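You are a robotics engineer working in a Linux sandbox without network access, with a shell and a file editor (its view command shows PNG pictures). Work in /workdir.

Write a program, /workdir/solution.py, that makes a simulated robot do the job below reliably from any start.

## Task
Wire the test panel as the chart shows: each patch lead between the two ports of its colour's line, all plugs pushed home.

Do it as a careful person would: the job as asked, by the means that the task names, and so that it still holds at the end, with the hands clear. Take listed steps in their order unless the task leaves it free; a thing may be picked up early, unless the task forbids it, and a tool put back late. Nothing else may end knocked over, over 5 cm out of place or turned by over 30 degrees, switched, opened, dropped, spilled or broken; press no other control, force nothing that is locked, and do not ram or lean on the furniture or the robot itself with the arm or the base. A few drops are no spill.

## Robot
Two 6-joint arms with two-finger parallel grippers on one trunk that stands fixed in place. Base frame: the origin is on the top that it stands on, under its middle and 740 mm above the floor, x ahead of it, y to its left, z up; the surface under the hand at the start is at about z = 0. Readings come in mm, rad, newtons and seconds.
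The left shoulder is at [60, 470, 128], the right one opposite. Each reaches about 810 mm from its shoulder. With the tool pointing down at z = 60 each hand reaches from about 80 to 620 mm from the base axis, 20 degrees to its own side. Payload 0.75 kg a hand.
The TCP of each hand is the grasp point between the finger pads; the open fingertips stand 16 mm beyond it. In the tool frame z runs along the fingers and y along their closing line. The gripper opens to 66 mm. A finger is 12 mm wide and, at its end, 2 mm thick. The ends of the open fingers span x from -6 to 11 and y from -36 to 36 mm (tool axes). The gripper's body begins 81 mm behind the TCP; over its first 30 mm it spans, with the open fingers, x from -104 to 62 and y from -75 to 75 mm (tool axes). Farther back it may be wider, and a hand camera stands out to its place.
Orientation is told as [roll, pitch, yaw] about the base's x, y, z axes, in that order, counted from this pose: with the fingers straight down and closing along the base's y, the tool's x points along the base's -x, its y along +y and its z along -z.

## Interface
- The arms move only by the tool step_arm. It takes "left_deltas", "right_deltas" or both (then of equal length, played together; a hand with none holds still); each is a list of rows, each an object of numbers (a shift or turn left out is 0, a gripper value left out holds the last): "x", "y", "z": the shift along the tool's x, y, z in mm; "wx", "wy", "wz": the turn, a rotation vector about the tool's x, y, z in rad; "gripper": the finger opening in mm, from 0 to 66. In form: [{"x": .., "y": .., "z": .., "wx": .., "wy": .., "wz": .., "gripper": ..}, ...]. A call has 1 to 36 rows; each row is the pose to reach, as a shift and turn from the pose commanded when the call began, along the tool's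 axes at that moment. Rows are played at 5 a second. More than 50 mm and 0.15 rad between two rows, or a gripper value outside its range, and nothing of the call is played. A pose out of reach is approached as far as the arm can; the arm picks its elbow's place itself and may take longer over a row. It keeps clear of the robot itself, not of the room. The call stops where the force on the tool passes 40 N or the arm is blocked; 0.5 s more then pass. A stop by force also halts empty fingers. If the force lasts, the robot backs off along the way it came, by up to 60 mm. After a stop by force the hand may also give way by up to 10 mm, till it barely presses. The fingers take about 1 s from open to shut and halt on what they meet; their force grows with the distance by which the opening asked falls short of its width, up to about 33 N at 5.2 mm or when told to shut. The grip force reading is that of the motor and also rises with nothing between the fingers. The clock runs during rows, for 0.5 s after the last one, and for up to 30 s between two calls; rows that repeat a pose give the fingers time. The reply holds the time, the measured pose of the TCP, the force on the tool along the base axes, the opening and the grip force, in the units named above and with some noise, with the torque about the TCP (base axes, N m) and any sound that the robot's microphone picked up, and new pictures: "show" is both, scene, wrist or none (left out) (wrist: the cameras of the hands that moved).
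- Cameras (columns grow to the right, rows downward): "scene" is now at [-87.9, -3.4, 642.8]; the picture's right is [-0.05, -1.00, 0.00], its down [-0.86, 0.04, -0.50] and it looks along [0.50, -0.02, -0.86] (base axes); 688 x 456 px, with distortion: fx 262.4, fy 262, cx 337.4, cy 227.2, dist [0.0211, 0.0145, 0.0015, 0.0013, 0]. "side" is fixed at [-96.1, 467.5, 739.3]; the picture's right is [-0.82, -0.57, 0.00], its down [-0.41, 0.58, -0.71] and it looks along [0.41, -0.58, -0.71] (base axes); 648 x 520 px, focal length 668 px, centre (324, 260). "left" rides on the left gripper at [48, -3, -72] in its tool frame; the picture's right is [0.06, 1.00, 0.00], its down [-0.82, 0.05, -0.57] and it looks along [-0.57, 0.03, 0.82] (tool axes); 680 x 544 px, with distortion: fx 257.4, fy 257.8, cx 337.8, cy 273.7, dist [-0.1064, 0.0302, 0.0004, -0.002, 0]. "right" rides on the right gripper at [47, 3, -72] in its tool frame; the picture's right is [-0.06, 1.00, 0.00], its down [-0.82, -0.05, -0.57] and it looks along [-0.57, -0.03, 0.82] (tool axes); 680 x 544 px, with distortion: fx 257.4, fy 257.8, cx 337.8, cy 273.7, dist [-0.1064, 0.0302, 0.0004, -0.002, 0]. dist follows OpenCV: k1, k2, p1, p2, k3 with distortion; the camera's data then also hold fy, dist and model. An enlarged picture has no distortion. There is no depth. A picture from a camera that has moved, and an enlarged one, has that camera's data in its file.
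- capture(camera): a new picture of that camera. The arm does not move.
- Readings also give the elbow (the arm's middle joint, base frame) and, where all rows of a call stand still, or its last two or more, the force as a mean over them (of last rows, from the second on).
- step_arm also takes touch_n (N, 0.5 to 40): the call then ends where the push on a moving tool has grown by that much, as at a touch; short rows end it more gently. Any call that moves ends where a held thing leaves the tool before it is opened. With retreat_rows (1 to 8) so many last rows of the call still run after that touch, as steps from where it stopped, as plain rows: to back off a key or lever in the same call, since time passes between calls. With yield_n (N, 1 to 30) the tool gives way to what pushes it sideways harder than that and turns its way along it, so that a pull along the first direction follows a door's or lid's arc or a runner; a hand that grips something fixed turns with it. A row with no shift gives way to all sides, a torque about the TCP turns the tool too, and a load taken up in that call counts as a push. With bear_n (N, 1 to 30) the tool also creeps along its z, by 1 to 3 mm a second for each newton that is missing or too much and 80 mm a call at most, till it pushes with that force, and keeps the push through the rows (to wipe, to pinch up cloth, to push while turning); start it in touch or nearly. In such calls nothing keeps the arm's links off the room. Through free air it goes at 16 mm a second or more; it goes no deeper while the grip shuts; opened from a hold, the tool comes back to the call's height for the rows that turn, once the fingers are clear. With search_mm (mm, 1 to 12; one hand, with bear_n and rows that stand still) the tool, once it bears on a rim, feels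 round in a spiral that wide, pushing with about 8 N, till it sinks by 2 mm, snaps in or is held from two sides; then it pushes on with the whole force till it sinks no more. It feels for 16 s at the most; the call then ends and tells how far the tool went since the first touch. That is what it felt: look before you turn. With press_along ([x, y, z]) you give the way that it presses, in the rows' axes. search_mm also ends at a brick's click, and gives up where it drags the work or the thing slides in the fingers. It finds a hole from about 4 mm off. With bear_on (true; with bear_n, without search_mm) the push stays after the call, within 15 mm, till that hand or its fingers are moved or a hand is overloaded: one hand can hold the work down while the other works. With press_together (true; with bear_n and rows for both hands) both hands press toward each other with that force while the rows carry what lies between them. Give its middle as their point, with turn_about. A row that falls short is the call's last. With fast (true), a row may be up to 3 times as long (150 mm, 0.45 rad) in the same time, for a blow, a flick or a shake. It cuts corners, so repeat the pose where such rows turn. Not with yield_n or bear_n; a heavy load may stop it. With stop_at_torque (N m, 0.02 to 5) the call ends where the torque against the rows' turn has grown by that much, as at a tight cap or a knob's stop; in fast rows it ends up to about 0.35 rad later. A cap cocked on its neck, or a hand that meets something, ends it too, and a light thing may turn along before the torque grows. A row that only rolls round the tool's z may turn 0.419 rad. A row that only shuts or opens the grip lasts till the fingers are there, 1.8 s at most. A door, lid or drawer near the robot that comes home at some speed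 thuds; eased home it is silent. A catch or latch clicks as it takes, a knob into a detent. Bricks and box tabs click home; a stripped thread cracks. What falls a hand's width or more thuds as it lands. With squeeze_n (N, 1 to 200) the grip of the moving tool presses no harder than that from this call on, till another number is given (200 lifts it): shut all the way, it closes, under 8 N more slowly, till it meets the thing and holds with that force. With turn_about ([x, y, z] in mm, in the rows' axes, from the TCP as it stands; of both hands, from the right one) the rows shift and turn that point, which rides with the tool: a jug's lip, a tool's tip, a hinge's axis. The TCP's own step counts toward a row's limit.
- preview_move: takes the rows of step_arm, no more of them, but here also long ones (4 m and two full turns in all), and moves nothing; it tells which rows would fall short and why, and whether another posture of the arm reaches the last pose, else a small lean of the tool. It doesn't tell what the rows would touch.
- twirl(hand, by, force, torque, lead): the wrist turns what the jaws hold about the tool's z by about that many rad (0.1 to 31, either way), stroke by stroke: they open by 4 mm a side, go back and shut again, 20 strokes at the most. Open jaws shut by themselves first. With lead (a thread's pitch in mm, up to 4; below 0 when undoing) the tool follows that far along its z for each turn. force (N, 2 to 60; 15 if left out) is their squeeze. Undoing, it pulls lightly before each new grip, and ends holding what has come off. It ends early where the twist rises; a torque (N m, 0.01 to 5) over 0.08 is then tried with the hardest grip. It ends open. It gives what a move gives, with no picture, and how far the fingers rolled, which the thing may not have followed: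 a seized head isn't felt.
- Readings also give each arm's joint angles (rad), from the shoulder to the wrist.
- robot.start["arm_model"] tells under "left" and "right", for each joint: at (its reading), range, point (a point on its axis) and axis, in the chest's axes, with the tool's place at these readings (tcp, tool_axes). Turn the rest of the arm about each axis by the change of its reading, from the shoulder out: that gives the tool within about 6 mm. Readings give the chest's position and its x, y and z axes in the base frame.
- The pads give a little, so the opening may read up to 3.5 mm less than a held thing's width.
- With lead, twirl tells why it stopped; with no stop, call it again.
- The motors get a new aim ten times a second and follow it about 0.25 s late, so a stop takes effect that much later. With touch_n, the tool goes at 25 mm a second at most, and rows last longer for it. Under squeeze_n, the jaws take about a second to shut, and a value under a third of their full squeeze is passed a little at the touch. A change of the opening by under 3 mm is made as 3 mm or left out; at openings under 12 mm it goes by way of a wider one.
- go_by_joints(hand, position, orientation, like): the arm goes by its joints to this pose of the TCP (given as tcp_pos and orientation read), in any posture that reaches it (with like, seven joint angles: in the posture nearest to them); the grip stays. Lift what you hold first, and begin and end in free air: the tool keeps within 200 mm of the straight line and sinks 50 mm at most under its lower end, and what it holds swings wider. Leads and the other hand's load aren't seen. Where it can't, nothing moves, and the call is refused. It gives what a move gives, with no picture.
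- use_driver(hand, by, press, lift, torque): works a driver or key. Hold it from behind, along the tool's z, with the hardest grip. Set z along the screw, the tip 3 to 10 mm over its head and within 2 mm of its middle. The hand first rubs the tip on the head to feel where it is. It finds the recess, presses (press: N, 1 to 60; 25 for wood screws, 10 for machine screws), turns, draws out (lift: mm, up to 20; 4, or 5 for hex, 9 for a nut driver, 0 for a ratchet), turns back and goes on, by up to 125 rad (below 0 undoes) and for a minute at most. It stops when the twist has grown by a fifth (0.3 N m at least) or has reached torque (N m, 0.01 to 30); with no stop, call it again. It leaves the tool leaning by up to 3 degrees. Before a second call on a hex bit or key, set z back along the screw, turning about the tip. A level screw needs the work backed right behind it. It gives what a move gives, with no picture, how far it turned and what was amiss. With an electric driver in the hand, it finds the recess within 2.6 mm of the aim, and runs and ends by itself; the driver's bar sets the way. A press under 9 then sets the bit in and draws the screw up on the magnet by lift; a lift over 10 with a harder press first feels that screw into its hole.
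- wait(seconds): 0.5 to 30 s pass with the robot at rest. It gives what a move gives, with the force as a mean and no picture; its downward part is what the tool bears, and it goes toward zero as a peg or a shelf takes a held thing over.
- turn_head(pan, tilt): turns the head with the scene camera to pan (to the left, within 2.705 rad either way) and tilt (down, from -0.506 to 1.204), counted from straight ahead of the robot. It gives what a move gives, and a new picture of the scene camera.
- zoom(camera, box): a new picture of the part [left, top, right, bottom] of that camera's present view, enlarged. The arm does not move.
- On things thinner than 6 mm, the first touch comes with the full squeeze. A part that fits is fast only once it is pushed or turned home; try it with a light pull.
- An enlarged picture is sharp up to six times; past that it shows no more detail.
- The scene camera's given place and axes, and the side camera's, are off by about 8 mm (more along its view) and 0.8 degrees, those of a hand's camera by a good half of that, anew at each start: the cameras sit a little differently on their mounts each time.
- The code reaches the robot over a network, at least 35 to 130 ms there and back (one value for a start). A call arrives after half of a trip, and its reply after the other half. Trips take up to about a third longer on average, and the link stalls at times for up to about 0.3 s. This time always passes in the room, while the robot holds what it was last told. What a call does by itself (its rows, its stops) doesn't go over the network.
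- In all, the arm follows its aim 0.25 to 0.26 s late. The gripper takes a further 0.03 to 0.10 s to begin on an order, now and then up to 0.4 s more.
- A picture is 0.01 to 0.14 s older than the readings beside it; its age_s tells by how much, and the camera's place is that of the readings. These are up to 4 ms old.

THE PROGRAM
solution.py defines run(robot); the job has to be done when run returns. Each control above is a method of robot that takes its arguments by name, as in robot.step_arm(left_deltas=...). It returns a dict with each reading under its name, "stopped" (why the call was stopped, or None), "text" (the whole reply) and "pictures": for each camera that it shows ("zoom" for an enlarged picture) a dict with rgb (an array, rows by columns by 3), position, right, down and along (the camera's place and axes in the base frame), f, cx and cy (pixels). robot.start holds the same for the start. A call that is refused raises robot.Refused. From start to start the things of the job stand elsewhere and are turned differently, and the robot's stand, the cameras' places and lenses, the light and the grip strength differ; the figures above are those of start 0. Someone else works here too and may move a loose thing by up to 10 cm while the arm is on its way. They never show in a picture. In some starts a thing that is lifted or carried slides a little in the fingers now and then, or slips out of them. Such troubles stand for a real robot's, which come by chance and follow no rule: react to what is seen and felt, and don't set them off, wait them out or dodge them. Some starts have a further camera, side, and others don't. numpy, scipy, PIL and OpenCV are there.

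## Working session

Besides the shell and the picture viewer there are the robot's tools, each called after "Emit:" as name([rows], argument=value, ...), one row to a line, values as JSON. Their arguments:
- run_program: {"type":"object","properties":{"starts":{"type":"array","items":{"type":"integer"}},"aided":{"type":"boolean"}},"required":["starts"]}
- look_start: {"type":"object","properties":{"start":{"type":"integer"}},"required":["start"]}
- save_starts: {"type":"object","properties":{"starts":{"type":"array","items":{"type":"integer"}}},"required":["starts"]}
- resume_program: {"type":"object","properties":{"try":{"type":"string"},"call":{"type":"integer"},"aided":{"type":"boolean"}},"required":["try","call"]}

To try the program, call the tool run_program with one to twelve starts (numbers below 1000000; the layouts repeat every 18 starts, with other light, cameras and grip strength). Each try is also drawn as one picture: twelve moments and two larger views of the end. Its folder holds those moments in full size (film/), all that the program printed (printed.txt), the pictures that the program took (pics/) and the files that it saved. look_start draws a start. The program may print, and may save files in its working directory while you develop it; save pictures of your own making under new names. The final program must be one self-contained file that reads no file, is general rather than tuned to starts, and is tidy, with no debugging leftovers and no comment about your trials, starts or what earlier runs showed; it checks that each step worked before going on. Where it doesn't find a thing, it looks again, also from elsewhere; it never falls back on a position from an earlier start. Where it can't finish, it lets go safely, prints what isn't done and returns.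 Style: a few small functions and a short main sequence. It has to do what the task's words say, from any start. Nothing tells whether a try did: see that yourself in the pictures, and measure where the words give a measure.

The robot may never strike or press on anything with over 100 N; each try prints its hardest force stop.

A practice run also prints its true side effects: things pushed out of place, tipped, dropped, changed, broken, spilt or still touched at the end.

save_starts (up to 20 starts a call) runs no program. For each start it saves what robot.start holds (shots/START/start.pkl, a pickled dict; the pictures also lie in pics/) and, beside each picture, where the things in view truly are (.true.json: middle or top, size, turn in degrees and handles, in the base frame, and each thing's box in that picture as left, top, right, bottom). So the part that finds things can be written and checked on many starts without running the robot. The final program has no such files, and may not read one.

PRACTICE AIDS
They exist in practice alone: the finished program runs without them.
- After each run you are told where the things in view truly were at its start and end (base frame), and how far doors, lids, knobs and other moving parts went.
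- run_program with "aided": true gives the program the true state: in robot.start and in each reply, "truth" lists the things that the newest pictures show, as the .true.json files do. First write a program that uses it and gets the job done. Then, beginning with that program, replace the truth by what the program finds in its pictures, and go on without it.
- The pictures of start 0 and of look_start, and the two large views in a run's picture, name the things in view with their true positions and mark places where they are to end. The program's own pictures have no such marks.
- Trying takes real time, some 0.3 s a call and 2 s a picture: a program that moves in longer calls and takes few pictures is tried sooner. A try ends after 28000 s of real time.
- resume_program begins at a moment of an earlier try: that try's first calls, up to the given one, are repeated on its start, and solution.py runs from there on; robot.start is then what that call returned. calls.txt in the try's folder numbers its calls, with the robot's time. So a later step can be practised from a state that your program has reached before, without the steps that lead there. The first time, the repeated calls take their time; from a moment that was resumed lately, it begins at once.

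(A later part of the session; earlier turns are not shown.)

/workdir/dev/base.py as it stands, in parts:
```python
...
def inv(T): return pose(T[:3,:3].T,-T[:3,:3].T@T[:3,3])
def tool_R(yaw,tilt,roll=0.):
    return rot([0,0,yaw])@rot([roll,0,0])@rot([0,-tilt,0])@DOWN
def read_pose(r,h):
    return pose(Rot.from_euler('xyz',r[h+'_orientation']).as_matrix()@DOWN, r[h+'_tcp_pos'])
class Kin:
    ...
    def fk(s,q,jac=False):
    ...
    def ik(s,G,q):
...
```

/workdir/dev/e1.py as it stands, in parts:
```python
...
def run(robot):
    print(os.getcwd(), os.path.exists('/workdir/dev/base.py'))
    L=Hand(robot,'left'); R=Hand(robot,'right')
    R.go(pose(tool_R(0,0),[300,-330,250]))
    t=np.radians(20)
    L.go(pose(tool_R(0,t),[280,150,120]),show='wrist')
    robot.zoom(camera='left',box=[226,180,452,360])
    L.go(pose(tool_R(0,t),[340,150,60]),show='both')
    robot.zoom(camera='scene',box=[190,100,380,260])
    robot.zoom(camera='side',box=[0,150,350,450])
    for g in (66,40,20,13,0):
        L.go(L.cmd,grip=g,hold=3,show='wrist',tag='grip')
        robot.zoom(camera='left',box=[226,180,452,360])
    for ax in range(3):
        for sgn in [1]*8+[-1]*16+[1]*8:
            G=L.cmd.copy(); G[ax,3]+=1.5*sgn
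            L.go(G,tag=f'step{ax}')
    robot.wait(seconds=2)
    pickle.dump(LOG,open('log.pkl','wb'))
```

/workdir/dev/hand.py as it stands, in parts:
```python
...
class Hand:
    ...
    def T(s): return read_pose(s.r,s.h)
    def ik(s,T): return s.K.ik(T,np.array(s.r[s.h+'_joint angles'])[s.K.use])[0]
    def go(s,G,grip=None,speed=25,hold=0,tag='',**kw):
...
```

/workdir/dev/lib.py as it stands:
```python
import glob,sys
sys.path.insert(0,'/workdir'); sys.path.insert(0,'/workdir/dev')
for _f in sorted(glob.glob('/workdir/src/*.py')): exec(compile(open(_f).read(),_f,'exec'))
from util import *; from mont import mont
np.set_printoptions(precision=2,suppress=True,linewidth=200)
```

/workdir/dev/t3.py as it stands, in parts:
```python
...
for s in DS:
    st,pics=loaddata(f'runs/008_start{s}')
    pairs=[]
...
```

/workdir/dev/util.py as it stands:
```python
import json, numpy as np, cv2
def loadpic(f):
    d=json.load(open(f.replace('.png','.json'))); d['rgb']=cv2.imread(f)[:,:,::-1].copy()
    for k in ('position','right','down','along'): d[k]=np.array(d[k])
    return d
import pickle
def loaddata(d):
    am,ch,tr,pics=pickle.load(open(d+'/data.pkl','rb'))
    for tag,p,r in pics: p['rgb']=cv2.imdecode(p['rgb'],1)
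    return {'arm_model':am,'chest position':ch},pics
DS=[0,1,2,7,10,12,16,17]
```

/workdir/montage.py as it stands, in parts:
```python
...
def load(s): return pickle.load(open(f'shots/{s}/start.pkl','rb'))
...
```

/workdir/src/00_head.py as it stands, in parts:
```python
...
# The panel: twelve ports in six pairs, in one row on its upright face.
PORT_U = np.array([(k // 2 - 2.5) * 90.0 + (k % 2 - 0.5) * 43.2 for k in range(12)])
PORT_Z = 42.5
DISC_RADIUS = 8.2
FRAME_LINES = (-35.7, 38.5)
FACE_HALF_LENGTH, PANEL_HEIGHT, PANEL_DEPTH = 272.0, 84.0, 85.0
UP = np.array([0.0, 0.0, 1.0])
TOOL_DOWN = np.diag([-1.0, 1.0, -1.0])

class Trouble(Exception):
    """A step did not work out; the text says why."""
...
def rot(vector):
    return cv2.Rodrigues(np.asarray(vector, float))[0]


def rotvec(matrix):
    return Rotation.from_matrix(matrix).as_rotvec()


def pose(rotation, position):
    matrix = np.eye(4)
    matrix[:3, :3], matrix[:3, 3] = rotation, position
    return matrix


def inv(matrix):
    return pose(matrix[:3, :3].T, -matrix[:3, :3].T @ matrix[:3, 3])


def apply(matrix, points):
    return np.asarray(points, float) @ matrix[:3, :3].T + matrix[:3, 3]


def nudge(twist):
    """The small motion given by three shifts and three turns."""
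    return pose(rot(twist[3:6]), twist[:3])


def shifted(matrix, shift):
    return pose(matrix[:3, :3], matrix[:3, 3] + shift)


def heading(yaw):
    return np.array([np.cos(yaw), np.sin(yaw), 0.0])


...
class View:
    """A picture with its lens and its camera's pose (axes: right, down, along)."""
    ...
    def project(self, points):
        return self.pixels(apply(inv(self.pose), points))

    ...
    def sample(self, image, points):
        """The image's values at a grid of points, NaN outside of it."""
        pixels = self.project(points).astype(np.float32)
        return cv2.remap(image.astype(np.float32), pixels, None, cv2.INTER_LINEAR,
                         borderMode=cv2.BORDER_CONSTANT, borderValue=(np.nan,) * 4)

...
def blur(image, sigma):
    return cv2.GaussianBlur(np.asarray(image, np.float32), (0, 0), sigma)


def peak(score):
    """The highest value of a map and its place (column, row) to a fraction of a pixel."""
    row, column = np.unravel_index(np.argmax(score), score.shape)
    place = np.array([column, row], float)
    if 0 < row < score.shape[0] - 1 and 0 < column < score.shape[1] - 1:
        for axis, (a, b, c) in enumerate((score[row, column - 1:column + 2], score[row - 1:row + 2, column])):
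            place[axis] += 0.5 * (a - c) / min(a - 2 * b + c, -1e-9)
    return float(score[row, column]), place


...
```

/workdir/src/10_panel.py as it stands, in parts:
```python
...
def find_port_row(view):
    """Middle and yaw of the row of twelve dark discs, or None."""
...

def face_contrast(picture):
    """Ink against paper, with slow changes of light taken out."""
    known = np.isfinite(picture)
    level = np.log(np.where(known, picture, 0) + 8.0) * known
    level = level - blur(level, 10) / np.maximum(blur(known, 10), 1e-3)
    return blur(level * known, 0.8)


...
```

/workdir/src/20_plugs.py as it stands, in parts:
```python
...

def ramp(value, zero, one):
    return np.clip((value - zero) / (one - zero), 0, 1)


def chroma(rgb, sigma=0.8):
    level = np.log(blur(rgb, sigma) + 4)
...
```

```bash
cd /workdir; cat > /tmp/edit.py <<'EOF'
s=open('src/00_head.py').read()
s=s.replace('* 43.2 for','* 43.8 for').replace('FRAME_LINES = (-35.7, 38.5)','FRAME_EDGES = (-35.6, 38.7)')
s=s.replace('''def nudge(twist):
    """The small motion given by three shifts and three turns."""
    return pose(rot(twist[3:6]), twist[:3])
''','''def nudged(matrix, twist):
    """The pose shifted along, and turned on the spot about, the outer frame's axes."""
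    return pose(rot(twist[3:6]) @ matrix[:3, :3], matrix[:3, 3] + twist[:3])


def twist_to(goal, start):
    return np.r_[goal[:3, 3] - start[:3, 3], rotvec(goal[:3, :3] @ start[:3, :3].T)]
''')
s=s.replace('''def peak(score):''','''def ramp(value, zero, one):
    return np.clip((value - zero) / (one - zero), 0, 1)


def peak(score):''')
open('src/00_head.py','w').write(s)
s=open('src/20_plugs.py').read()
s=s.replace('''def ramp(value, zero, one):
    return np.clip((value - zero) / (one - zero), 0, 1)


''','')
open('src/20_plugs.py','w').write(s)
s=open('src/10_panel.py').read()
s=s[:s.index('def face_contrast')]+'''def finger_mask(rgb):
    """The black fingers in a hand camera's picture: the broad dark patches that reach its edge."""
    level = blur(rgb.max(2), 1.0)
    dark = cv2.morphologyEx(np.uint8(level < 0.5 * np.percentile(level, 75)), cv2.MORPH_OPEN, np.ones((7, 7)))
    patches = cv2.connectedComponents(dark)[1]
    return cv2.dilate(dark * np.isin(patches, np.r_[patches[-1], patches[:, 0], patches[:, -1]]), np.ones((5, 5))) > 0


def shrink(image, factor):
    return cv2.resize(np.float32(image), None, fx=1 / factor, fy=1 / factor, interpolation=cv2.INTER_AREA)


def tile_shifts(seen, face, size=12):
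    """Tile by tile, where `seen` is found in `face`: tile middles, shifts and their covariances, in cells."""
    seen, face = (cv2.GaussianBlur(image, (5, 5), 1.1) for image in (seen, face))
    rows, columns = np.indices(face.shape)
    layers = np.dstack([face, *np.gradient(face), cv2.Laplacian(face, -1), seen, rows, columns])
    tiles = np.lib.stride_tricks.sliding_window_view(layers, (size, size), (0, 1))[::size * 2 // 3, ::size * 2 // 3]
    tiles = tiles.reshape(-1, 7, size * size)
    known = np.isfinite(tiles).all(1, keepdims=True)
    count = known.sum((1, 2))
    tiles, known, count = (values[count > size * size / 3] for values in (tiles, known, count))
    means = np.where(known, tiles, 0).sum(2) / count[:, None]
    tiles = np.where(known, tiles - means[..., None], 0)[:, :5]
    moments = tiles @ tiles.transpose(0, 2, 1) / count[:, None, None]
    inverse = np.linalg.inv(moments[:, :4, :4] + 1e-6 * np.eye(4))
    fit = (inverse @ moments[:, :4, 4:])[..., 0]
    rest = moments[:, 4, 4] - np.sum(fit * moments[:, :4, 4], 1)
    good = (np.abs(fit[:, 0] - 1.1) < 0.75) & (rest < 0.25 * moments[:, 4, 4]) & (moments[:, 0, 0] > 0.005)
    noise = 20 * (rest[good] + 1e-4) / count[good] / fit[good, 0] ** 2
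    return means[good, 5:], fit[good, 1:3] / fit[good, :1], inverse[good, 1:3, 1:3] * noise[:, None, None]


class Panel:
    """The panel's place and a photograph of its face, in mm to the right (u) and up (v)."""

    STEP = 0.5

    def __init__(self, middle, yaw):
        self.middle, self.yaw = middle, yaw
        self.inward, self.right = heading(yaw), heading(yaw - np.pi / 2)
        self.u, self.v = np.meshgrid(np.arange(-288.0, 288.0, self.STEP), np.arange(-48.0, 48.0, self.STEP))
        self.grid = self.point(self.u, self.v)
        self.face = None

    def point(self, u, v, out=0.0):
        u, v, out = (np.asarray(value, float)[..., None] for value in (u, v, out))
        return self.middle + u * self.right + v * UP - out * self.inward

    def port(self, index, out=0.0):
        return self.point(PORT_U[index], 0.0, out)

    def local(self, points):
        """(u, v, distance in front of the face) of points."""
        return (np.asarray(points) - self.middle) @ np.column_stack([self.right, UP, -self.inward])

    def cell(self, u, v):
        return int(round((v - self.v[0, 0]) / self.STEP)), int(round((u - self.u[0, 0]) / self.STEP))

    def flatten(self, views):
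        """The face as the views show it from their present poses."""
        shots = np.array([view.sample(view.rgb[..., 1], self.grid) for view in views])
        weights = np.array([ndimage.distance_transform_edt(np.isfinite(shot)) ** 4 for shot in shots])
        return np.float32((np.nan_to_num(shots) * weights).sum(0) / np.maximum(weights.sum(0), 1e-9))

    def photograph(self, views):
        """Fix the head camera's pose by the discs and the face's edges, and keep the face it sees."""
        x, y = np.mgrid[-22:23, -22:23] * self.STEP
        disc = blur(np.hypot(x, y) > DISC_RADIUS, 1.0)
        for reach in (26, 8, 4):
            face, seen, true = self.flatten(views), [], []
            for u in PORT_U:
                row, column = self.cell(u, 0.0)
                crop = face[row - 22 - reach:row + 23 + reach, column - 22 - reach:column + 23 + reach]
                score, place = peak(cv2.matchTemplate(crop, disc, cv2.TM_CCOEFF_NORMED))
                if score < 0.6:
                    raise Trouble("the panel's ports are not all in view")
                seen.append((self.u[row, column], self.v[row, column]) + (place - reach) * self.STEP)
                true.append((u, 0.0))
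            for u, v in itertools.product(PORT_U, FRAME_EDGES if reach < 10 else ()):
                row, column = self.cell(u, v)
                rise = np.gradient(np.log(np.median(face[row - 6:row + 7, column - 20:column + 21], axis=1) + 40))
                seen.append((u, self.v[row, column] + (peak(rise[:, None] - [1, 0, 1])[1][1] - 6) * self.STEP))
                true.append((u, v))
            fixed = solve_pose(views[0], self.point(*np.transpose(true)), self.point(*np.transpose(seen)))
            for view in views:
                view.pose = fixed
        self.face = np.log(self.flatten(views) + 12)
        self.face[(np.abs(self.u) > FACE_HALF_LENGTH - 3) | (np.abs(self.v - 1.5) > 36.5)] = np.nan

    def register(self, view, doubt, factors=(6, 4, 4, 2, 2, 1, 1)):
        """Turn and shift a hand camera's view, whose pose has this covariance, till it shows the face as known.

        Returns the weight (6 x 6) of what the face told and the number of tiles that agree.
        """
        level = np.where(finger_mask(view.rgb), np.nan, np.log(view.rgb[..., 1] + 12.0))
        guess, prior, axes = view.pose, np.linalg.inv(doubt), np.array([UP, self.right])
        weight, agreeing = np.zeros((6, 6)), 0
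        for factor in factors:
            cell = factor * self.STEP
            middles, shifts, noise = tile_shifts(shrink(view.sample(level, self.grid), factor), shrink(self.face, factor))
            v, u = (middles * cell + (cell - self.STEP) / 2 + (self.v[0, 0], self.u[0, 0])).T
            rays = self.point(u, v) - view.pose[:3, 3]
            slides = axes - (rays @ axes.T / (rays @ self.inward)[:, None])[..., None] * self.inward
            slopes = np.concatenate([slides, np.cross(rays[:, None], slides)], 2)
            tile_weights = np.linalg.inv((noise + 0.25 ** 2 * np.eye(2)) * cell ** 2)
            step, trust = np.zeros(6), np.ones(len(u))
            for _ in range(4):
                pulls = slopes.transpose(0, 2, 1) @ tile_weights * trust[:, None, None]
                weight = (pulls @ slopes).sum(0)
                step = np.linalg.solve(weight + prior, np.einsum("nij,nj->i", pulls, shifts * cell)
                                       + prior @ twist_to(guess, view.pose))
                misses = shifts * cell - slopes @ step
                trust = 1 / (1 + np.einsum("ni,nij,nj->n", misses, tile_weights, misses) / 4)
            view.pose, agreeing = nudged(view.pose, step), int(np.sum(trust > 0.6))
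        return weight, agreeing

    def rough_shifts(self, view):
        """The few shifts of a badly known view along the face that fit the print ahead of it best."""
        cell, middle = 4 * self.STEP, np.clip(self.local(view.pose[:3, 3])[0], -190, 190)
        level = np.where(finger_mask(view.rgb), np.nan, np.log(blur(view.rgb[..., 1], 1.5) + 12))
        column = self.cell(middle, 0.0)[1] // 4
        u, v = (shrink(values, 4)[:, column - 35:column + 35] for values in (self.u, self.v))
        u, v = np.meshgrid(u[0, 0] + cell * np.arange(-25, u.shape[1] + 25), v[0, 0] + cell * np.arange(-25, len(v) + 25))
        seen, face = (np.nan_to_num(image - blur(np.nan_to_num(image), 4) / np.maximum(blur(np.isfinite(image), 4), 1e-3))
                      for image in (view.sample(level, self.point(u, v)), shrink(self.face, 4)[:, column - 35:column + 35]))
        fit = blur(cv2.matchTemplate(np.clip(seen, -0.6, 0.3), face, cv2.TM_CCORR), 1.0)
        tops = np.argwhere(fit == cv2.dilate(fit, np.ones((7, 7))))
        tops = tops[np.argsort(-fit[tuple(tops.T)])[:3]]
        return (25 - tops) * cell @ np.array([UP, self.right])


def solve_pose(view, true, seen):
    """The head camera's pose that shows the `true` points where it now puts the `seen` ones."""
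    pixels, doubt = view.project(seen), np.repeat((30.0, 0.04), 3)

    def misses(step):
        return np.r_[(view.pixels(apply(inv(nudged(view.read, step * doubt)), true)) - pixels).ravel() * 2, step]

    return nudged(view.read, least_squares(misses, twist_to(view.pose, view.read) / doubt, loss="soft_l1").x * doubt)
'''
open('src/10_panel.py','w').write(s)
EOF
python3 /tmp/edit.py
cat > dev/t2.py <<'EOF'
import sys,time,json; sys.path.insert(0,'dev')
from lib import *
out=[];ALL={}
for s in DS:
    st,pics=loaddata(f'runs/008_start{s}'); t0=time.time()
    w=View(pics[1][1]); P=Panel(*find_port_row(w)); vs=[View(p) for t,p,_ in pics if t=='panel']
    P.photograph(vs); print(s,twist_to(vs[0].pose,vs[0].read)*[1,1,1,57,57,57])
    for t,p,r in pics:
        if t not in('left','right'): continue
        v=View(p); t1=time.time(); res=[]
        for sh in P.rough_shifts(v):
            v.pose=shifted(v.read,sh); W,n=P.register(v,np.diag(np.repeat((15,.07),3)**2),(8,8,6,6,4,4,4,2,2)); res.append((n,v.pose))
        v.pose=max(res,key=lambda x:x[0])[1]; W,n=P.register(v,np.diag(np.repeat((15,.07),3)**2),(2,1,1))
        ALL.setdefault((s,t),[]).append((v.read,v.pose,W,r,n))
        sd=np.sqrt(np.diag(np.linalg.inv(W+1e-6*np.eye(6))))
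        if s in (0,17) or n<40: print('  ',t,[x[0] for x in res],n,twist_to(v.pose,v.read)*[1,1,1,57,57,57],'sd',sd[:3],np.degrees(sd[3:]),round(time.time()-t1,1))
    ALL[s]=st
pickle.dump(ALL,open('dev/reg.pkl','wb'))
EOF
python3 dev/t2.py
```

```text
0 [ 28.7   12.69 -14.08  -0.57   0.97  -0.53]
   left [215, 53, 3] 540 [ 9.63 -3.02  6.43 -4.34  0.12  0.81] sd [0.05 0.04 0.06] [0.01 0.02 0.01] 0.6
   left [75, 12, 5] 243 [ 9.   -2.9   7.57 -4.35  0.73  0.76] sd [0.1  0.03 0.16] [0.01 0.06 0.01] 0.4
   left [15, 47, 10] 158 [12.31 -2.71  5.68 -4.02 -0.89  1.42] sd [0.19 0.13 0.15] [0.03 0.07 0.06] 0.4
   left [17, 103, 7] 315 [ 9.94 -3.38  7.66 -4.08  0.12  1.61] sd [0.1  0.09 0.16] [0.01 0.04 0.02] 0.4
   left [3, 5, 1] 8 [-19.23  41.23 -32.66   1.72   1.7    4.06] sd [1.66 1.47 0.95] [0.09 0.31 0.41] 0.4
   left [1, 9, 2] 48 [ 10.92  -4.9  -20.26  -4.39   0.33   1.6 ] sd [0.31 0.09 0.67] [0.07 0.3  0.02] 0.5
   left [217, 45, 34] 485 [ 6.71 -2.55  5.9  -4.16  1.71  0.54] sd [0.11 0.06 0.15] [0.01 0.03 0.02] 0.6
   right [184, 40, 13] 524 [13.5  -3.06 -3.34  0.89  0.55 -0.64] sd [0.06 0.04 0.06] [0.01 0.02 0.01] 0.6
   right [131, 29, 24] 369 [15.22 -3.4  -2.93  0.75  0.67 -0.61] sd [0.07 0.03 0.1 ] [0.01 0.04 0.01] 0.5
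   right [26, 11, 3] 99 [14.28 -3.73 -2.78  1.15  0.45 -0.69] sd [0.43 0.45 0.42] [0.08 0.17 0.21] 0.4
   right [21, 69, 4] 220 [12.09 -2.13 -3.21  0.66  0.41 -0.68] sd [0.12 0.12 0.23] [0.01 0.07 0.02] 0.4
   right [201, 203, 6] 594 [16.96 -1.81 -3.4   0.76  0.54 -0.86] sd [0.02 0.02 0.04] [0.   0.01 0.  ] 0.4
   right [69, 16, 18] 200 [14.5  -3.62 -2.51  0.81  0.67 -0.75] sd [0.09 0.05 0.14] [0.01 0.06 0.01] 0.4
   right [198, 49, 14] 569 [14.96 -2.5  -3.52  0.84  0.7  -0.77] sd [0.08 0.03 0.11] [0.01 0.03 0.01] 0.4
1 [-20.28   8.06  11.31  -0.45  -0.65  -0.24]
2 [-3.36  4.01  6.65 -0.25  0.08 -0.14]
7 [ -6.42 -13.95   6.41   0.65  -0.12   0.7 ]
   left [1, 0, 1] 3 [  7.93  23.12 -44.53   2.41  -0.34   0.02] sd [ 53.81 457.73 185.34] [  6.61  72.84 180.55] 0.4
   right [4, 0, 1] 11 [  0.92 -35.32 -38.53  -0.39  -0.73  -0.9 ] sd [0.5  0.43 1.92] [0.04 0.67 0.17] 0.4
10 [ 4.68 -4.3  -3.35  0.21  0.04  0.2 ]
12 [  1.82 -19.89  -5.7    1.03  -0.21   0.9 ]
   left [1, 3, 4] 6 [ -4.26 -32.91 -37.62   1.88   0.12   0.8 ] sd [ 5.62  4.43 10.47] [0.29 4.56 1.62] 0.4
16 [-7.38 -1.96  7.95  0.1  -0.18  0.08]
   left [7, 1, 10] 29 [ -6.67 -12.21   6.87   0.54   2.93   3.17] sd [0.18 0.08 0.34] [0.04 0.13 0.02] 0.4
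   left [1, 10, 0] 20 [-1.78 22.79 22.39  2.78  2.21  2.75] sd [1.37 1.19 1.41] [0.34 0.37 0.37] 0.4
   right [2, 1, 2] 4 [-32.27   5.87 -23.46  -0.91   2.72  -1.6 ] sd [19.05 34.97 16.53] [ 2.04  5.65 13.3 ] 0.4
   right [11, 3, 3] 33 [ 3.87 35.57  1.1   1.43  0.33 -4.57] sd [2.26 2.49 2.  ] [0.32 0.62 0.71] 0.4
   right [4, 0, 3] 7 [  6.89 -54.03  35.89   1.31  -1.54   1.63] sd [1.61 0.84 3.53] [0.15 1.46 0.31] 0.4
17 [ 1.9  14.36 -1.91 -0.71 -0.03 -0.58]
   left [206, 31, 8] 557 [-16.86  29.08   0.89  -2.37   0.76  -0.69] sd [0.06 0.03 0.06] [0.01 0.02 0.01] 0.4
   left [141, 9, 5] 429 [-15.6   29.53   1.54  -2.27   1.31  -0.78] sd [0.04 0.02 0.08] [0.   0.03 0.  ] 0.4
   left [44, 10, 2] 147 [-13.72  30.77   0.62  -2.12  -0.52   0.16] sd [0.31 0.3  0.25] [0.04 0.1  0.13] 0.4
   left [13, 0, 1] 33 [  4.1  -36.52  -4.16  -0.53   1.5    5.34] sd [0.35 0.25 0.64] [0.05 0.19 0.06] 0.4
   left [3, 3, 7] 27 [ 1.61 40.31 23.97 -1.42  1.05  0.57] sd [0.19 0.25 0.39] [0.03 0.15 0.04] 0.5
   left [4, 3, 1] 29 [ -0.83 -46.47  20.46  -1.21   0.15   1.18] sd [0.29 0.48 0.53] [0.06 0.21 0.08] 0.5
   left [233, 51, 19] 527 [-16.18  30.84  -1.26  -1.84   0.91  -0.46] sd [0.1  0.05 0.14] [0.01 0.03 0.02] 0.5
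   right [187, 34, 11] 540 [-6.24 33.44 -0.69  3.47 -1.65 -2.59] sd [0.05 0.03 0.05] [0.01 0.02 0.01] 0.4
   right [97, 24, 3] 276 [-8.09 33.52 -1.67  3.6  -1.28 -2.54] sd [0.11 0.04 0.15] [0.01 0.06 0.01] 0.4
   right [25, 3, 2] 95 [-3.86 33.4   0.53  3.08 -1.65 -2.74] sd [0.4  0.42 0.37] [0.07 0.16 0.2 ] 0.4
   right [68, 2, 9] 225 [-7.16 31.47 -1.4   2.76 -1.63 -3.11] sd [0.1  0.09 0.2 ] [0.01 0.06 0.02] 0.4
   right [1, 1, 120] 532 [-10.09  33.44   0.88   3.92   0.35  -1.91] sd [0.05 0.02 0.05] [0.01 0.02 0.01] 0.5
   right [36, 2, 2] 147 [-6.75 33.25 -0.93  3.49 -1.43 -2.49] sd [0.16 0.06 0.21] [0.01 0.1  0.02] 0.4
   right [232, 35, 101] 586 [-9.93 34.81  1.    4.1   0.42 -1.75] sd [0.07 0.03 0.12] [0.01 0.03 0.01] 0.4
```

```bash
cd /workdir; cat > dev/t4.py <<'EOF'
import sys,time,json; sys.path.insert(0,'dev')
from lib import *
exec(open('dev/base.py').read().split('def tool_R')[1].join(['def tool_R','']).replace('DOWN','TOOL_DOWN').replace('Rot.','Rotation.'))
np.set_printoptions(precision=2,suppress=True,linewidth=200)
ALL=pickle.load(open('dev/reg.pkl','rb'))
SD=np.r_[25,25,2,.003,.003,.025,[.05]*6,4,4,4,[.008]*3,[.02]*3]
Q=np.diag(np.repeat((.4,.002),3)**2)
def model(K,x,q,mount):
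    T,J=K.fk(q,True); com=T[:3,2]*-100; lever=(J[2]+np.cross(J[3:].T,com)[:,2])
    d=x[6:12].copy(); d[[1,2,4]]+=x[18:21]*lever[[1,2,4]]/300
    C=K.fk(q+d)@mount@pose(rot(x[15:18]),x[12:15]); B=pose(rot(x[3:6]),x[:3]); c=pose(np.eye(3),[400,0,42])
    return c@B@inv(c)@C
OUT={}
for s in DS:
    st,pics=loaddata(f'runs/008_start{s}')
    w=View(pics[1][1]); P=Panel(*find_port_row(w)); P.photograph([View(p) for t,p,_ in pics if t=='panel'])
    for h in ('left','right'):
        K=Kin(st,h); obs=[]
        for (read,T,W,r,n),p in zip(ALL[s,h],[p for t,p,_ in pics if t==h]):
            Tr=read_pose(r,h); q=K.ik(Tr,np.array(r[h+'_joint angles'])[K.use])[0]; obs.append([q,inv(Tr)@read,T,W,n,p])
        for it in range(2):
            def res(y):
                R=[y]
                for q,m,T,W,n,p in obs:
                    if n>(200 if it==0 else 40): R.append(np.linalg.cholesky(np.linalg.inv(np.linalg.inv(W/4)+Q)).T@twist_to(T,model(K,y*SD,q,m)))
                return np.concatenate(R)
            f=least_squares(res,np.zeros(21)); x=f.x*SD
            if it==0:
                for o in obs:
                    v=View(o[5]); v.pose=model(K,x,o[0],o[1]); o[3],o[4]=P.register(v,np.diag(np.repeat((4,.02),3)**2)); o[2]=v.pose
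        print(s,h,[o[4] for o in obs],'chi',np.std(f.fun[21:]).round(2),'dq',np.degrees(x[6:12]),'mount',x[12:15],'sag',np.degrees(x[18:]))
        if s in (0,16):
            for q,m,T,W,n,p in obs: print('     ',twist_to(T,model(K,x,q,m))*[1,1,1,57,57,57])
        OUT[s,h]=[o[:5] for o in obs]
pickle.dump(OUT,open('dev/reg2.pkl','wb'))
EOF
python3 dev/t4.py
```

```text
0 left [540, 241, 158, 314, 402, 227, 484] chi 0.29 dq [-0.31 -0.12 -0.11  1.54 -3.15  1.15] mount [ 1.65  3.16 -2.81] sag [ 0.14 -0.23  0.33]
      [ 0.03 -0.03  0.06 -0.02  0.01 -0.  ]
      [ 0.22  0.14  0.25 -0.03  0.12  0.02]
      [-0.07  0.03 -0.21  0.02 -0.05 -0.1 ]
      [ 0.05 -0.17  0.14  0.06  0.04  0.1 ]
      [-0.08  0.13 -0.04 -0.02 -0.02 -0.  ]
      [-0.01 -0.03 -0.09  0.   -0.04 -0.02]
      [ 0.07 -0.06  0.1  -0.03  0.04 -0.03]
0 right [524, 369, 99, 220, 594, 200, 571] chi 0.39 dq [-0.85 -0.42  0.81  1.23 -0.26 -0.54] mount [-3.33 -3.54  2.19] sag [-0.11  0.51  0.19]
      [ 0.02 -0.11 -0.21 -0.05  0.   -0.01]
      [-0.04  0.03 -0.06 -0.01 -0.03 -0.02]
      [ 0.33 -0.57  0.42  0.04  0.13  0.19]
      [-0.34  0.04 -0.72 -0.01 -0.15  0.12]
      [ 0.12  0.14  0.02  0.04  0.04 -0.08]
      [ 0.16  0.08  0.42 -0.03  0.09  0.  ]
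      [ 0.01 -0.03  0.13  0.04  0.03  0.03]
1 left [391, 286, 383, 318, 201, 107, 847] chi 0.4 dq [ 1.34 -0.41  0.41 -2.66  1.65 -3.82] mount [1.76 5.55 8.01] sag [ 0.04 -0.13  0.45]
1 right [463, 284, 220, 224, 474, 99, 659] chi 0.64 dq [-0.1  -0.6   0.41  0.77  1.7   2.61] mount [ 2.08 -1.4  10.08] sag [-0.07  0.52 -0.27]
2 left [519, 254, 249, 320, 378, 110, 698] chi 0.38 dq [-1.1  -0.34  0.2   3.35 -0.46 -0.61] mount [3.59 0.06 1.05] sag [-0.08 -0.14 -0.01]
2 right [397, 360, 201, 129, 488, 332, 425] chi 0.44 dq [-0.38 -0.5  -0.03  1.62  0.    2.79] mount [ 2.71 -0.43 -6.82] sag [-0.07  0.26 -0.14]
7 left [359, 212, 252, 286, 447, 55, 661] chi 0.3 dq [-0.19 -0.28 -0.17  1.45  0.46 -2.95] mount [6.03 6.44 2.42] sag [-0.04 -0.21  0.37]
7 right [41, 16, 0, 0, 21, 0, 655] chi 0.57 dq [-2.95  2.28 -1.8  11.97 -2.35 -2.51] mount [-1.02 -5.06 -1.89] sag [ 0.33  0.78 -0.27]
10 left [463, 311, 190, 178, 532, 170, 649] chi 0.31 dq [-0.1  -0.29  0.48  1.52 -0.69  0.43] mount [-2.26 -3.57  3.65] sag [-0.07  0.16  0.17]
10 right [524, 227, 185, 266, 371, 214, 678] chi 0.34 dq [ 0.58 -0.34  0.59 -2.34 -1.53 -1.4 ] mount [ 3.36 -1.62  1.24] sag [-0.08  0.24  0.2 ]
12 left [617, 39, 193, 325, 3, 15, 48] chi 2.34 dq [ 1.02  6.69  0.96 -4.29 -5.29  3.89] mount [ -0.22   6.6  -13.53] sag [ 4.34 -0.5   0.71]
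12 right [336, 386, 197, 360, 530, 318, 617] chi 0.43 dq [ 1.4   0.23  0.37 -2.92  0.59 -3.88] mount [  1.92   3.11 -10.18] sag [-0.1  -0.05  0.12]
16 left [619, 316, 211, 341, 482, 274, 597] chi 0.24 dq [-0.79 -0.27  0.17  3.65 -2.45  1.68] mount [ 1.53 -0.3  -5.55] sag [ 0.02 -0.07  0.05]
      [-0.03  0.19  0.03  0.02  0.01 -0.01]
      [ 0.18 -0.23  0.08 -0.05  0.06  0.02]
      [-0.1   0.09 -0.11 -0.03 -0.05 -0.  ]
      [-0.03 -0.06  0.05  0.05 -0.02 -0.02]
      [-0.11  0.1  -0.   -0.02  0.01  0.04]
      [ 0.03 -0.08 -0.1   0.03  0.01  0.  ]
      [ 0.09  0.    0.11  0.01  0.01 -0.02]
16 right [421, 275, 18, 123, 586, 210, 459] chi 0.23 dq [-0.5  -0.11 -0.24  1.53  1.31  2.12] mount [ 0.59 -0.43  0.47] sag [-0.01  0.05  0.35]
      [ 0.08 -0.05 -0.12 -0.01 -0.02  0.03]
      [-0.04 -0.01  0.15 -0.01  0.03 -0.04]
      [ 1.16 -0.93 -0.37  0.33  0.06  0.27]
      [ 0.1  -0.08  0.15 -0.    0.01  0.06]
      [-0.06  0.07 -0.08  0.04 -0.01 -0.06]
      [ 0.11 -0.1   0.07 -0.03  0.08  0.01]
      [-0.08  0.06 -0.01  0.02 -0.    0.02]
17 left [556, 429, 147, 310, 556, 291, 528] chi 0.32 dq [-0.87 -0.47  0.23  2.05 -2.38 -1.95] mount [ 5.05 -3.22 -5.1 ] sag [-0.08 -0.02  0.1 ]
17 right [540, 276, 95, 225, 540, 149, 587] chi 0.31 dq [ 0.84  0.04 -0.16 -0.48 -2.92  4.21] mount [-1.96  1.2   3.13] sag [-0.13 -0.07  0.53]
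```

```bash
cd /workdir; cat > /tmp/a.py <<'EOF'
import sys; sys.path.insert(0,'dev')
from lib import *
ALL=pickle.load(open('dev/reg.pkl','rb'))
for k in ((7,'right'),(12,'left')):
    for read,T,W,r,n in ALL[k]: print(k,n,twist_to(T,read)*[1,1,1,57,57,57])
for k in ALL:
    if isinstance(k,tuple): read,T,W,r,n=ALL[k][0]; print(k,n,twist_to(T,read)*[1,1,1,57,57,57])
st=ALL[0]; print(st['arm_model']['left'])
EOF
python3 /tmp/a.py
```

```text
(7, 'right') 540 [ 12.19 -20.76  -1.08   7.53   6.54  -5.46]
(7, 'right') 263 [ 17.14 -23.66   0.8    6.39   7.6   -5.41]
(7, 'right') 159 [ 16.09 -17.28  -2.22   7.99   3.39  -7.5 ]
(7, 'right') 208 [13.14 67.42  0.47  6.67  6.65 -6.82]
(7, 'right') 11 [  0.92 -35.32 -38.53  -0.39  -0.73  -0.9 ]
(7, 'right') 129 [ 16.59 -23.15   0.13   6.96   6.41  -6.6 ]
(7, 'right') 658 [  9.09 -15.1   -1.3    5.5    6.92  -7.15]
(12, 'left') 615 [-17.14 -17.12   0.62  -0.56  -3.79  -0.32]
(12, 'left') 427 [-17.6  -18.2   -0.24  -1.    -3.92  -0.25]
(12, 'left') 208 [-19.   -13.67   1.1   -0.01  -2.91  -0.8 ]
(12, 'left') 326 [-15.79 -19.3    0.75  -0.55  -3.85  -0.2 ]
(12, 'left') 300 [-22.21  72.12   1.06  -1.21  -2.87  -0.75]
(12, 'left') 6 [ -4.26 -32.91 -37.62   1.88   0.12   0.8 ]
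(12, 'left') 535 [-20.76 -16.49  -0.08  -1.56  -2.4   -1.45]
(0, 'left') 540 [ 9.63 -3.02  6.43 -4.34  0.12  0.81]
(0, 'right') 524 [13.5  -3.06 -3.34  0.89  0.55 -0.64]
(1, 'left') 390 [-2.23  8.21  0.15  4.07 -1.41 -5.56]
(1, 'right') 466 [-11.7    0.27  -3.06   0.75   1.49  -3.78]
(2, 'left') 518 [ 6.99 15.37 -0.37 -1.65  1.99  1.67]
(2, 'right') 397 [ 5.05 13.85  9.04  2.23  1.06 -3.77]
(7, 'left') 359 [18.6  -3.99  4.63  0.08  1.09 -2.12]
(7, 'right') 540 [ 12.19 -20.76  -1.08   7.53   6.54  -5.46]
(10, 'left') 463 [ -6.   -16.69  -5.95  -1.22   0.7    1.3 ]
(10, 'right') 525 [-6.27 -7.69 -1.51 -0.48 -2.02  3.53]
(12, 'left') 615 [-17.14 -17.12   0.62  -0.56  -3.79  -0.32]
(12, 'right') 336 [ -5.61 -11.18   6.06  -4.41  -2.05   6.68]
(16, 'left') 619 [-11.03 -12.05   4.42  -4.46   1.56   3.7 ]
(16, 'right') 421 [  3.27 -10.59   1.35   0.75   1.42  -3.34]
(17, 'left') 557 [-16.86  29.08   0.89  -2.37   0.76  -0.69]
(17, 'right') 540 [-6.24 33.44 -0.69  3.47 -1.65 -2.59]
{'at': [0.69132, 0.0651, 0.0, 1.41337, -0.00105, 1.67447, 0.68975], 'range': [[-3.05433, 3.05433], [-1.81514, 1.22173], [0.0, 0.0], [0.03491, 3.10669], [-3.05433, 3.05433], [-1.8326, 2.19911], [-3.05433, 3.05433]], 'point': [[60.0, 470.0, -48.0], [60.0, 470.0, 0.0], [60.0, 470.0, 0.0], [120.8, 419.7, 295.5], [274.3, 292.7, 313.9], [351.0, 229.2, 323.2], [350.1, 230.1, 218.4]], 'axis': [[0.0, 0.0, -1.0], [0.6376, 0.7704, 0.0], [0.0, 0.0, 0.0], [0.6376, 0.7704, 0.0], [-0.7671, 0.6348, -0.0921], [0.6375, 0.7705, 0.0011], [0.0081, -0.0081, 0.9999]], 'slides': [False, False, False, False, False, False, False], 'tcp': [349.4, 230.8, 123.4], 'tool_axes': [[-1.0, 0.0007, 0.0073], [0.0007, 1.0, 0.0081], [-0.0073, 0.0081, -0.9999]]}
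```

```bash
cd /workdir; cat > dev/e7.py <<'EOF'
def run(robot):
    rng=np.random.default_rng(1); out=[]
    L=Hand(robot,'left'); R=Hand(robot,'right')
    R.go(pose(tool_R(0,0),[300,-340,250])); L.go(pose(tool_R(0,0),[300,360,250]))
    for H,sg in ((L,1),(R,-1)):
        def go(p,tag,yaw=0,**kw):
            H.go(pose(tool_R(sg*yaw,np.radians(20)),np.array(p)*[1,sg,1]),**kw)
            q=H.ik(H.T); T,J=H.K.fk(q,True)
            out.append((H.h,tag,H.ik(H.cmd),q,J,H.T[:3,3]-H.cmd[:3,3],H.r['time_s']))
        for c in ([340,260,140],[340,10,140],[240,130,140]):
            c=np.array(c,float); go(c,'far',hold=3)
            for rep in range(2):
                go(c+[-40,0,0],'back',hold=3,speed=15); go(c+[-15,0,0],'run',hold=3,speed=6)
                for k in (-12,-9,-6,-3,0)[:5 if rep==0 else 2]: go(c+[k,0,0],'step',hold=3)
            go(c+[-9,0,0],'wait',hold=8)
            for k in range(5): go(c+rng.uniform(-40,40,3)*[1,1,.6],'rand',yaw=rng.uniform(-.3,.3),hold=3,speed=15)
        H.go(pose(tool_R(0,0),[300,sg*350,250]),speed=40)
    pickle.dump(out,open('lag.pkl','wb'))
EOF
cat dev/base.py dev/hand.py dev/e7.py > solution.py
```

```text
(no output)
```

Emit:
run_program(starts=[0,7,12])

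```text
start 0: the program ran to its end; ended at 203 s after 112 calls; force stops 0; side effects: none; picture: runs/009_start0/film.png
truly, at the start (base frame, mm): red patch lead middle [216.0, -22.0, 4.0]; red panel plug middle [316.0, -25.0, 6.0], turned -101.0 degrees; red panel plug middle [301.0, -69.0, 7.0], turned -106.0 degrees; yellow patch lead middle [141.0, 160.0, 3.0]; yellow panel plug middle [237.0, 188.0, 7.0], turned -88.0 degrees; yellow panel plug middle [239.0, 139.0, 7.0], turned -89.0 degrees; green patch lead middle [218.0, 36.0, 4.0]; green panel plug middle [313.0, 68.0, 6.0], turned -83.0 degrees; green panel plug middle [315.0, 24.0, 7.0], turned -86.0 degrees; blue patch lead middle [314.0, -284.0, 3.0]; blue panel plug middle [413.0, -282.0, 7.0], turned -103.0 degrees; blue panel plug middle [402.0, -329.0, 7.0], turned -103.0 degrees; white patch lead middle [231.0, 120.0, 3.0]; white panel plug middle [326.0, 150.0, 7.0], turned -87.0 degrees; white panel plug middle [329.0, 102.0, 7.0], turned -86.0 degrees; black patch lead middle [223.0, -145.0, 3.0]
truly, at the end (base frame, mm): red patch lead middle [216.0, -22.0, 4.0]; red panel plug middle [316.0, -25.0, 6.0], turned -101.0 degrees; red panel plug middle [301.0, -69.0, 7.0], turned -106.0 degrees; yellow patch lead middle [141.0, 160.0, 3.0]; yellow panel plug middle [237.0, 188.0, 7.0], turned -88.0 degrees; yellow panel plug middle [239.0, 139.0, 7.0], turned -89.0 degrees; green patch lead middle [218.0, 36.0, 4.0]; green panel plug middle [313.0, 68.0, 6.0], turned -83.0 degrees; green panel plug middle [315.0, 24.0, 7.0], turned -86.0 degrees; blue patch lead middle [314.0, -284.0, 3.0]; blue panel plug middle [413.0, -282.0, 7.0], turned -103.0 degrees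; blue panel plug middle [402.0, -329.0, 7.0], turned -103.0 degrees; white patch lead middle [231.0, 120.0, 3.0]; white panel plug middle [326.0, 150.0, 7.0], turned -87.0 degrees; white panel plug middle [329.0, 102.0, 7.0], turned -86.0 degrees; black patch lead middle [223.0, -145.0, 3.0]

start 7: the program ran to its end; ended at 204 s after 112 calls; force stops 0; side effects: none; picture: runs/009_start7/film.png
truly, at the start (base frame, mm): red patch lead middle [233.0, -29.0, 5.0]; red panel plug middle [336.0, -40.0, 7.0], turned -111.0 degrees; red panel plug middle [313.0, -83.0, 6.0], turned -109.0 degrees; yellow patch lead middle [218.0, 215.0, 3.0]; yellow panel plug middle [310.0, 251.0, 7.0], turned -82.0 degrees; yellow panel plug middle [317.0, 204.0, 7.0], turned -82.0 degrees; green patch lead middle [244.0, -11.0, 4.0]; green panel plug middle [316.0, 56.0, 6.0], turned -62.0 degrees; green panel plug middle [341.0, 15.0, 6.0], turned -59.0 degrees; blue patch lead middle [177.0, -256.0, 3.0]; blue panel plug middle [268.0, -215.0, 7.0], turned -80.0 degrees; blue panel plug middle [276.0, -262.0, 7.0], turned -80.0 degrees; white patch lead middle [199.0, 119.0, 3.0]; white panel plug middle [294.0, 148.0, 7.0], turned -87.0 degrees; white panel plug middle [296.0, 101.0, 7.0], turned -86.0 degrees; black patch lead middle [206.0, -137.0, 3.0]
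truly, at the end (base frame, mm): red patch lead middle [233.0, -29.0, 5.0]; red panel plug middle [336.0, -40.0, 7.0], turned -111.0 degrees; red panel plug middle [313.0, -83.0, 6.0], turned -109.0 degrees; yellow patch lead middle [218.0, 215.0, 3.0]; yellow panel plug middle [310.0, 251.0, 7.0], turned -82.0 degrees; yellow panel plug middle [317.0, 204.0, 7.0], turned -82.0 degrees; green patch lead middle [244.0, -11.0, 4.0]; green panel plug middle [316.0, 56.0, 6.0], turned -62.0 degrees; green panel plug middle [341.0, 15.0, 6.0], turned -59.0 degrees; blue patch lead middle [177.0, -256.0, 3.0]; blue panel plug middle [268.0, -215.0, 7.0], turned -80.0 degrees; blue panel plug middle [276.0, -262.0, 7.0], turned -80.0 degrees; white patch lead middle [199.0, 119.0, 3.0]; white panel plug middle [294.0, 148.0, 7.0], turned -87.0 degrees; white panel plug middle [296.0, 101.0, 7.0], turned -86.0 degrees; black patch lead middle [206.0, -137.0, 3.0]

start 12: the program ran to its end; ended at 202 s after 112 calls; force stops 0; side effects: none; picture: runs/009_start12/film.png
truly, at the start (base frame, mm): red patch lead middle [228.0, -67.0, 3.0]; red panel plug middle [324.0, -38.0, 7.0], turned -87.0 degrees; red panel plug middle [326.0, -86.0, 7.0], turned -87.0 degrees; yellow patch lead middle [249.0, 252.0, 3.0]; yellow panel plug middle [348.0, 248.0, 7.0], turned -106.0 degrees; yellow panel plug middle [335.0, 202.0, 7.0], turned -106.0 degrees; green patch lead middle [214.0, 69.0, 3.0]; green panel plug middle [313.0, 65.0, 7.0], turned -106.0 degrees; green panel plug middle [299.0, 19.0, 7.0], turned -106.0 degrees; blue patch lead middle [214.0, -234.0, 4.0]; blue panel plug middle [308.0, -237.0, 6.0], turned -108.0 degrees; blue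 panel plug middle [306.0, -283.0, 7.0], turned -106.0 degrees; white patch lead middle [244.0, 140.0, 3.0]; white panel plug middle [343.0, 151.0, 7.0], turned -97.0 degrees; white panel plug middle [337.0, 104.0, 7.0], turned -97.0 degrees; black patch lead middle [205.0, -173.0, 4.0]
truly, at the end (base frame, mm): red patch lead middle [228.0, -67.0, 3.0]; red panel plug middle [324.0, -38.0, 7.0], turned -87.0 degrees; red panel plug middle [326.0, -86.0, 7.0], turned -87.0 degrees; yellow patch lead middle [249.0, 252.0, 3.0]; yellow panel plug middle [348.0, 248.0, 7.0], turned -106.0 degrees; yellow panel plug middle [335.0, 202.0, 7.0], turned -106.0 degrees; green patch lead middle [214.0, 69.0, 3.0]; green panel plug middle [313.0, 65.0, 7.0], turned -106.0 degrees; green panel plug middle [299.0, 19.0, 7.0], turned -106.0 degrees; blue patch lead middle [214.0, -234.0, 4.0]; blue panel plug middle [308.0, -237.0, 6.0], turned -108.0 degrees; blue panel plug middle [306.0, -283.0, 7.0], turned -106.0 degrees; white patch lead middle [244.0, 140.0, 3.0]; white panel plug middle [343.0, 151.0, 7.0], turned -97.0 degrees; white panel plug middle [337.0, 104.0, 7.0], turned -97.0 degrees; black patch lead middle [205.0, -173.0, 4.0]
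```

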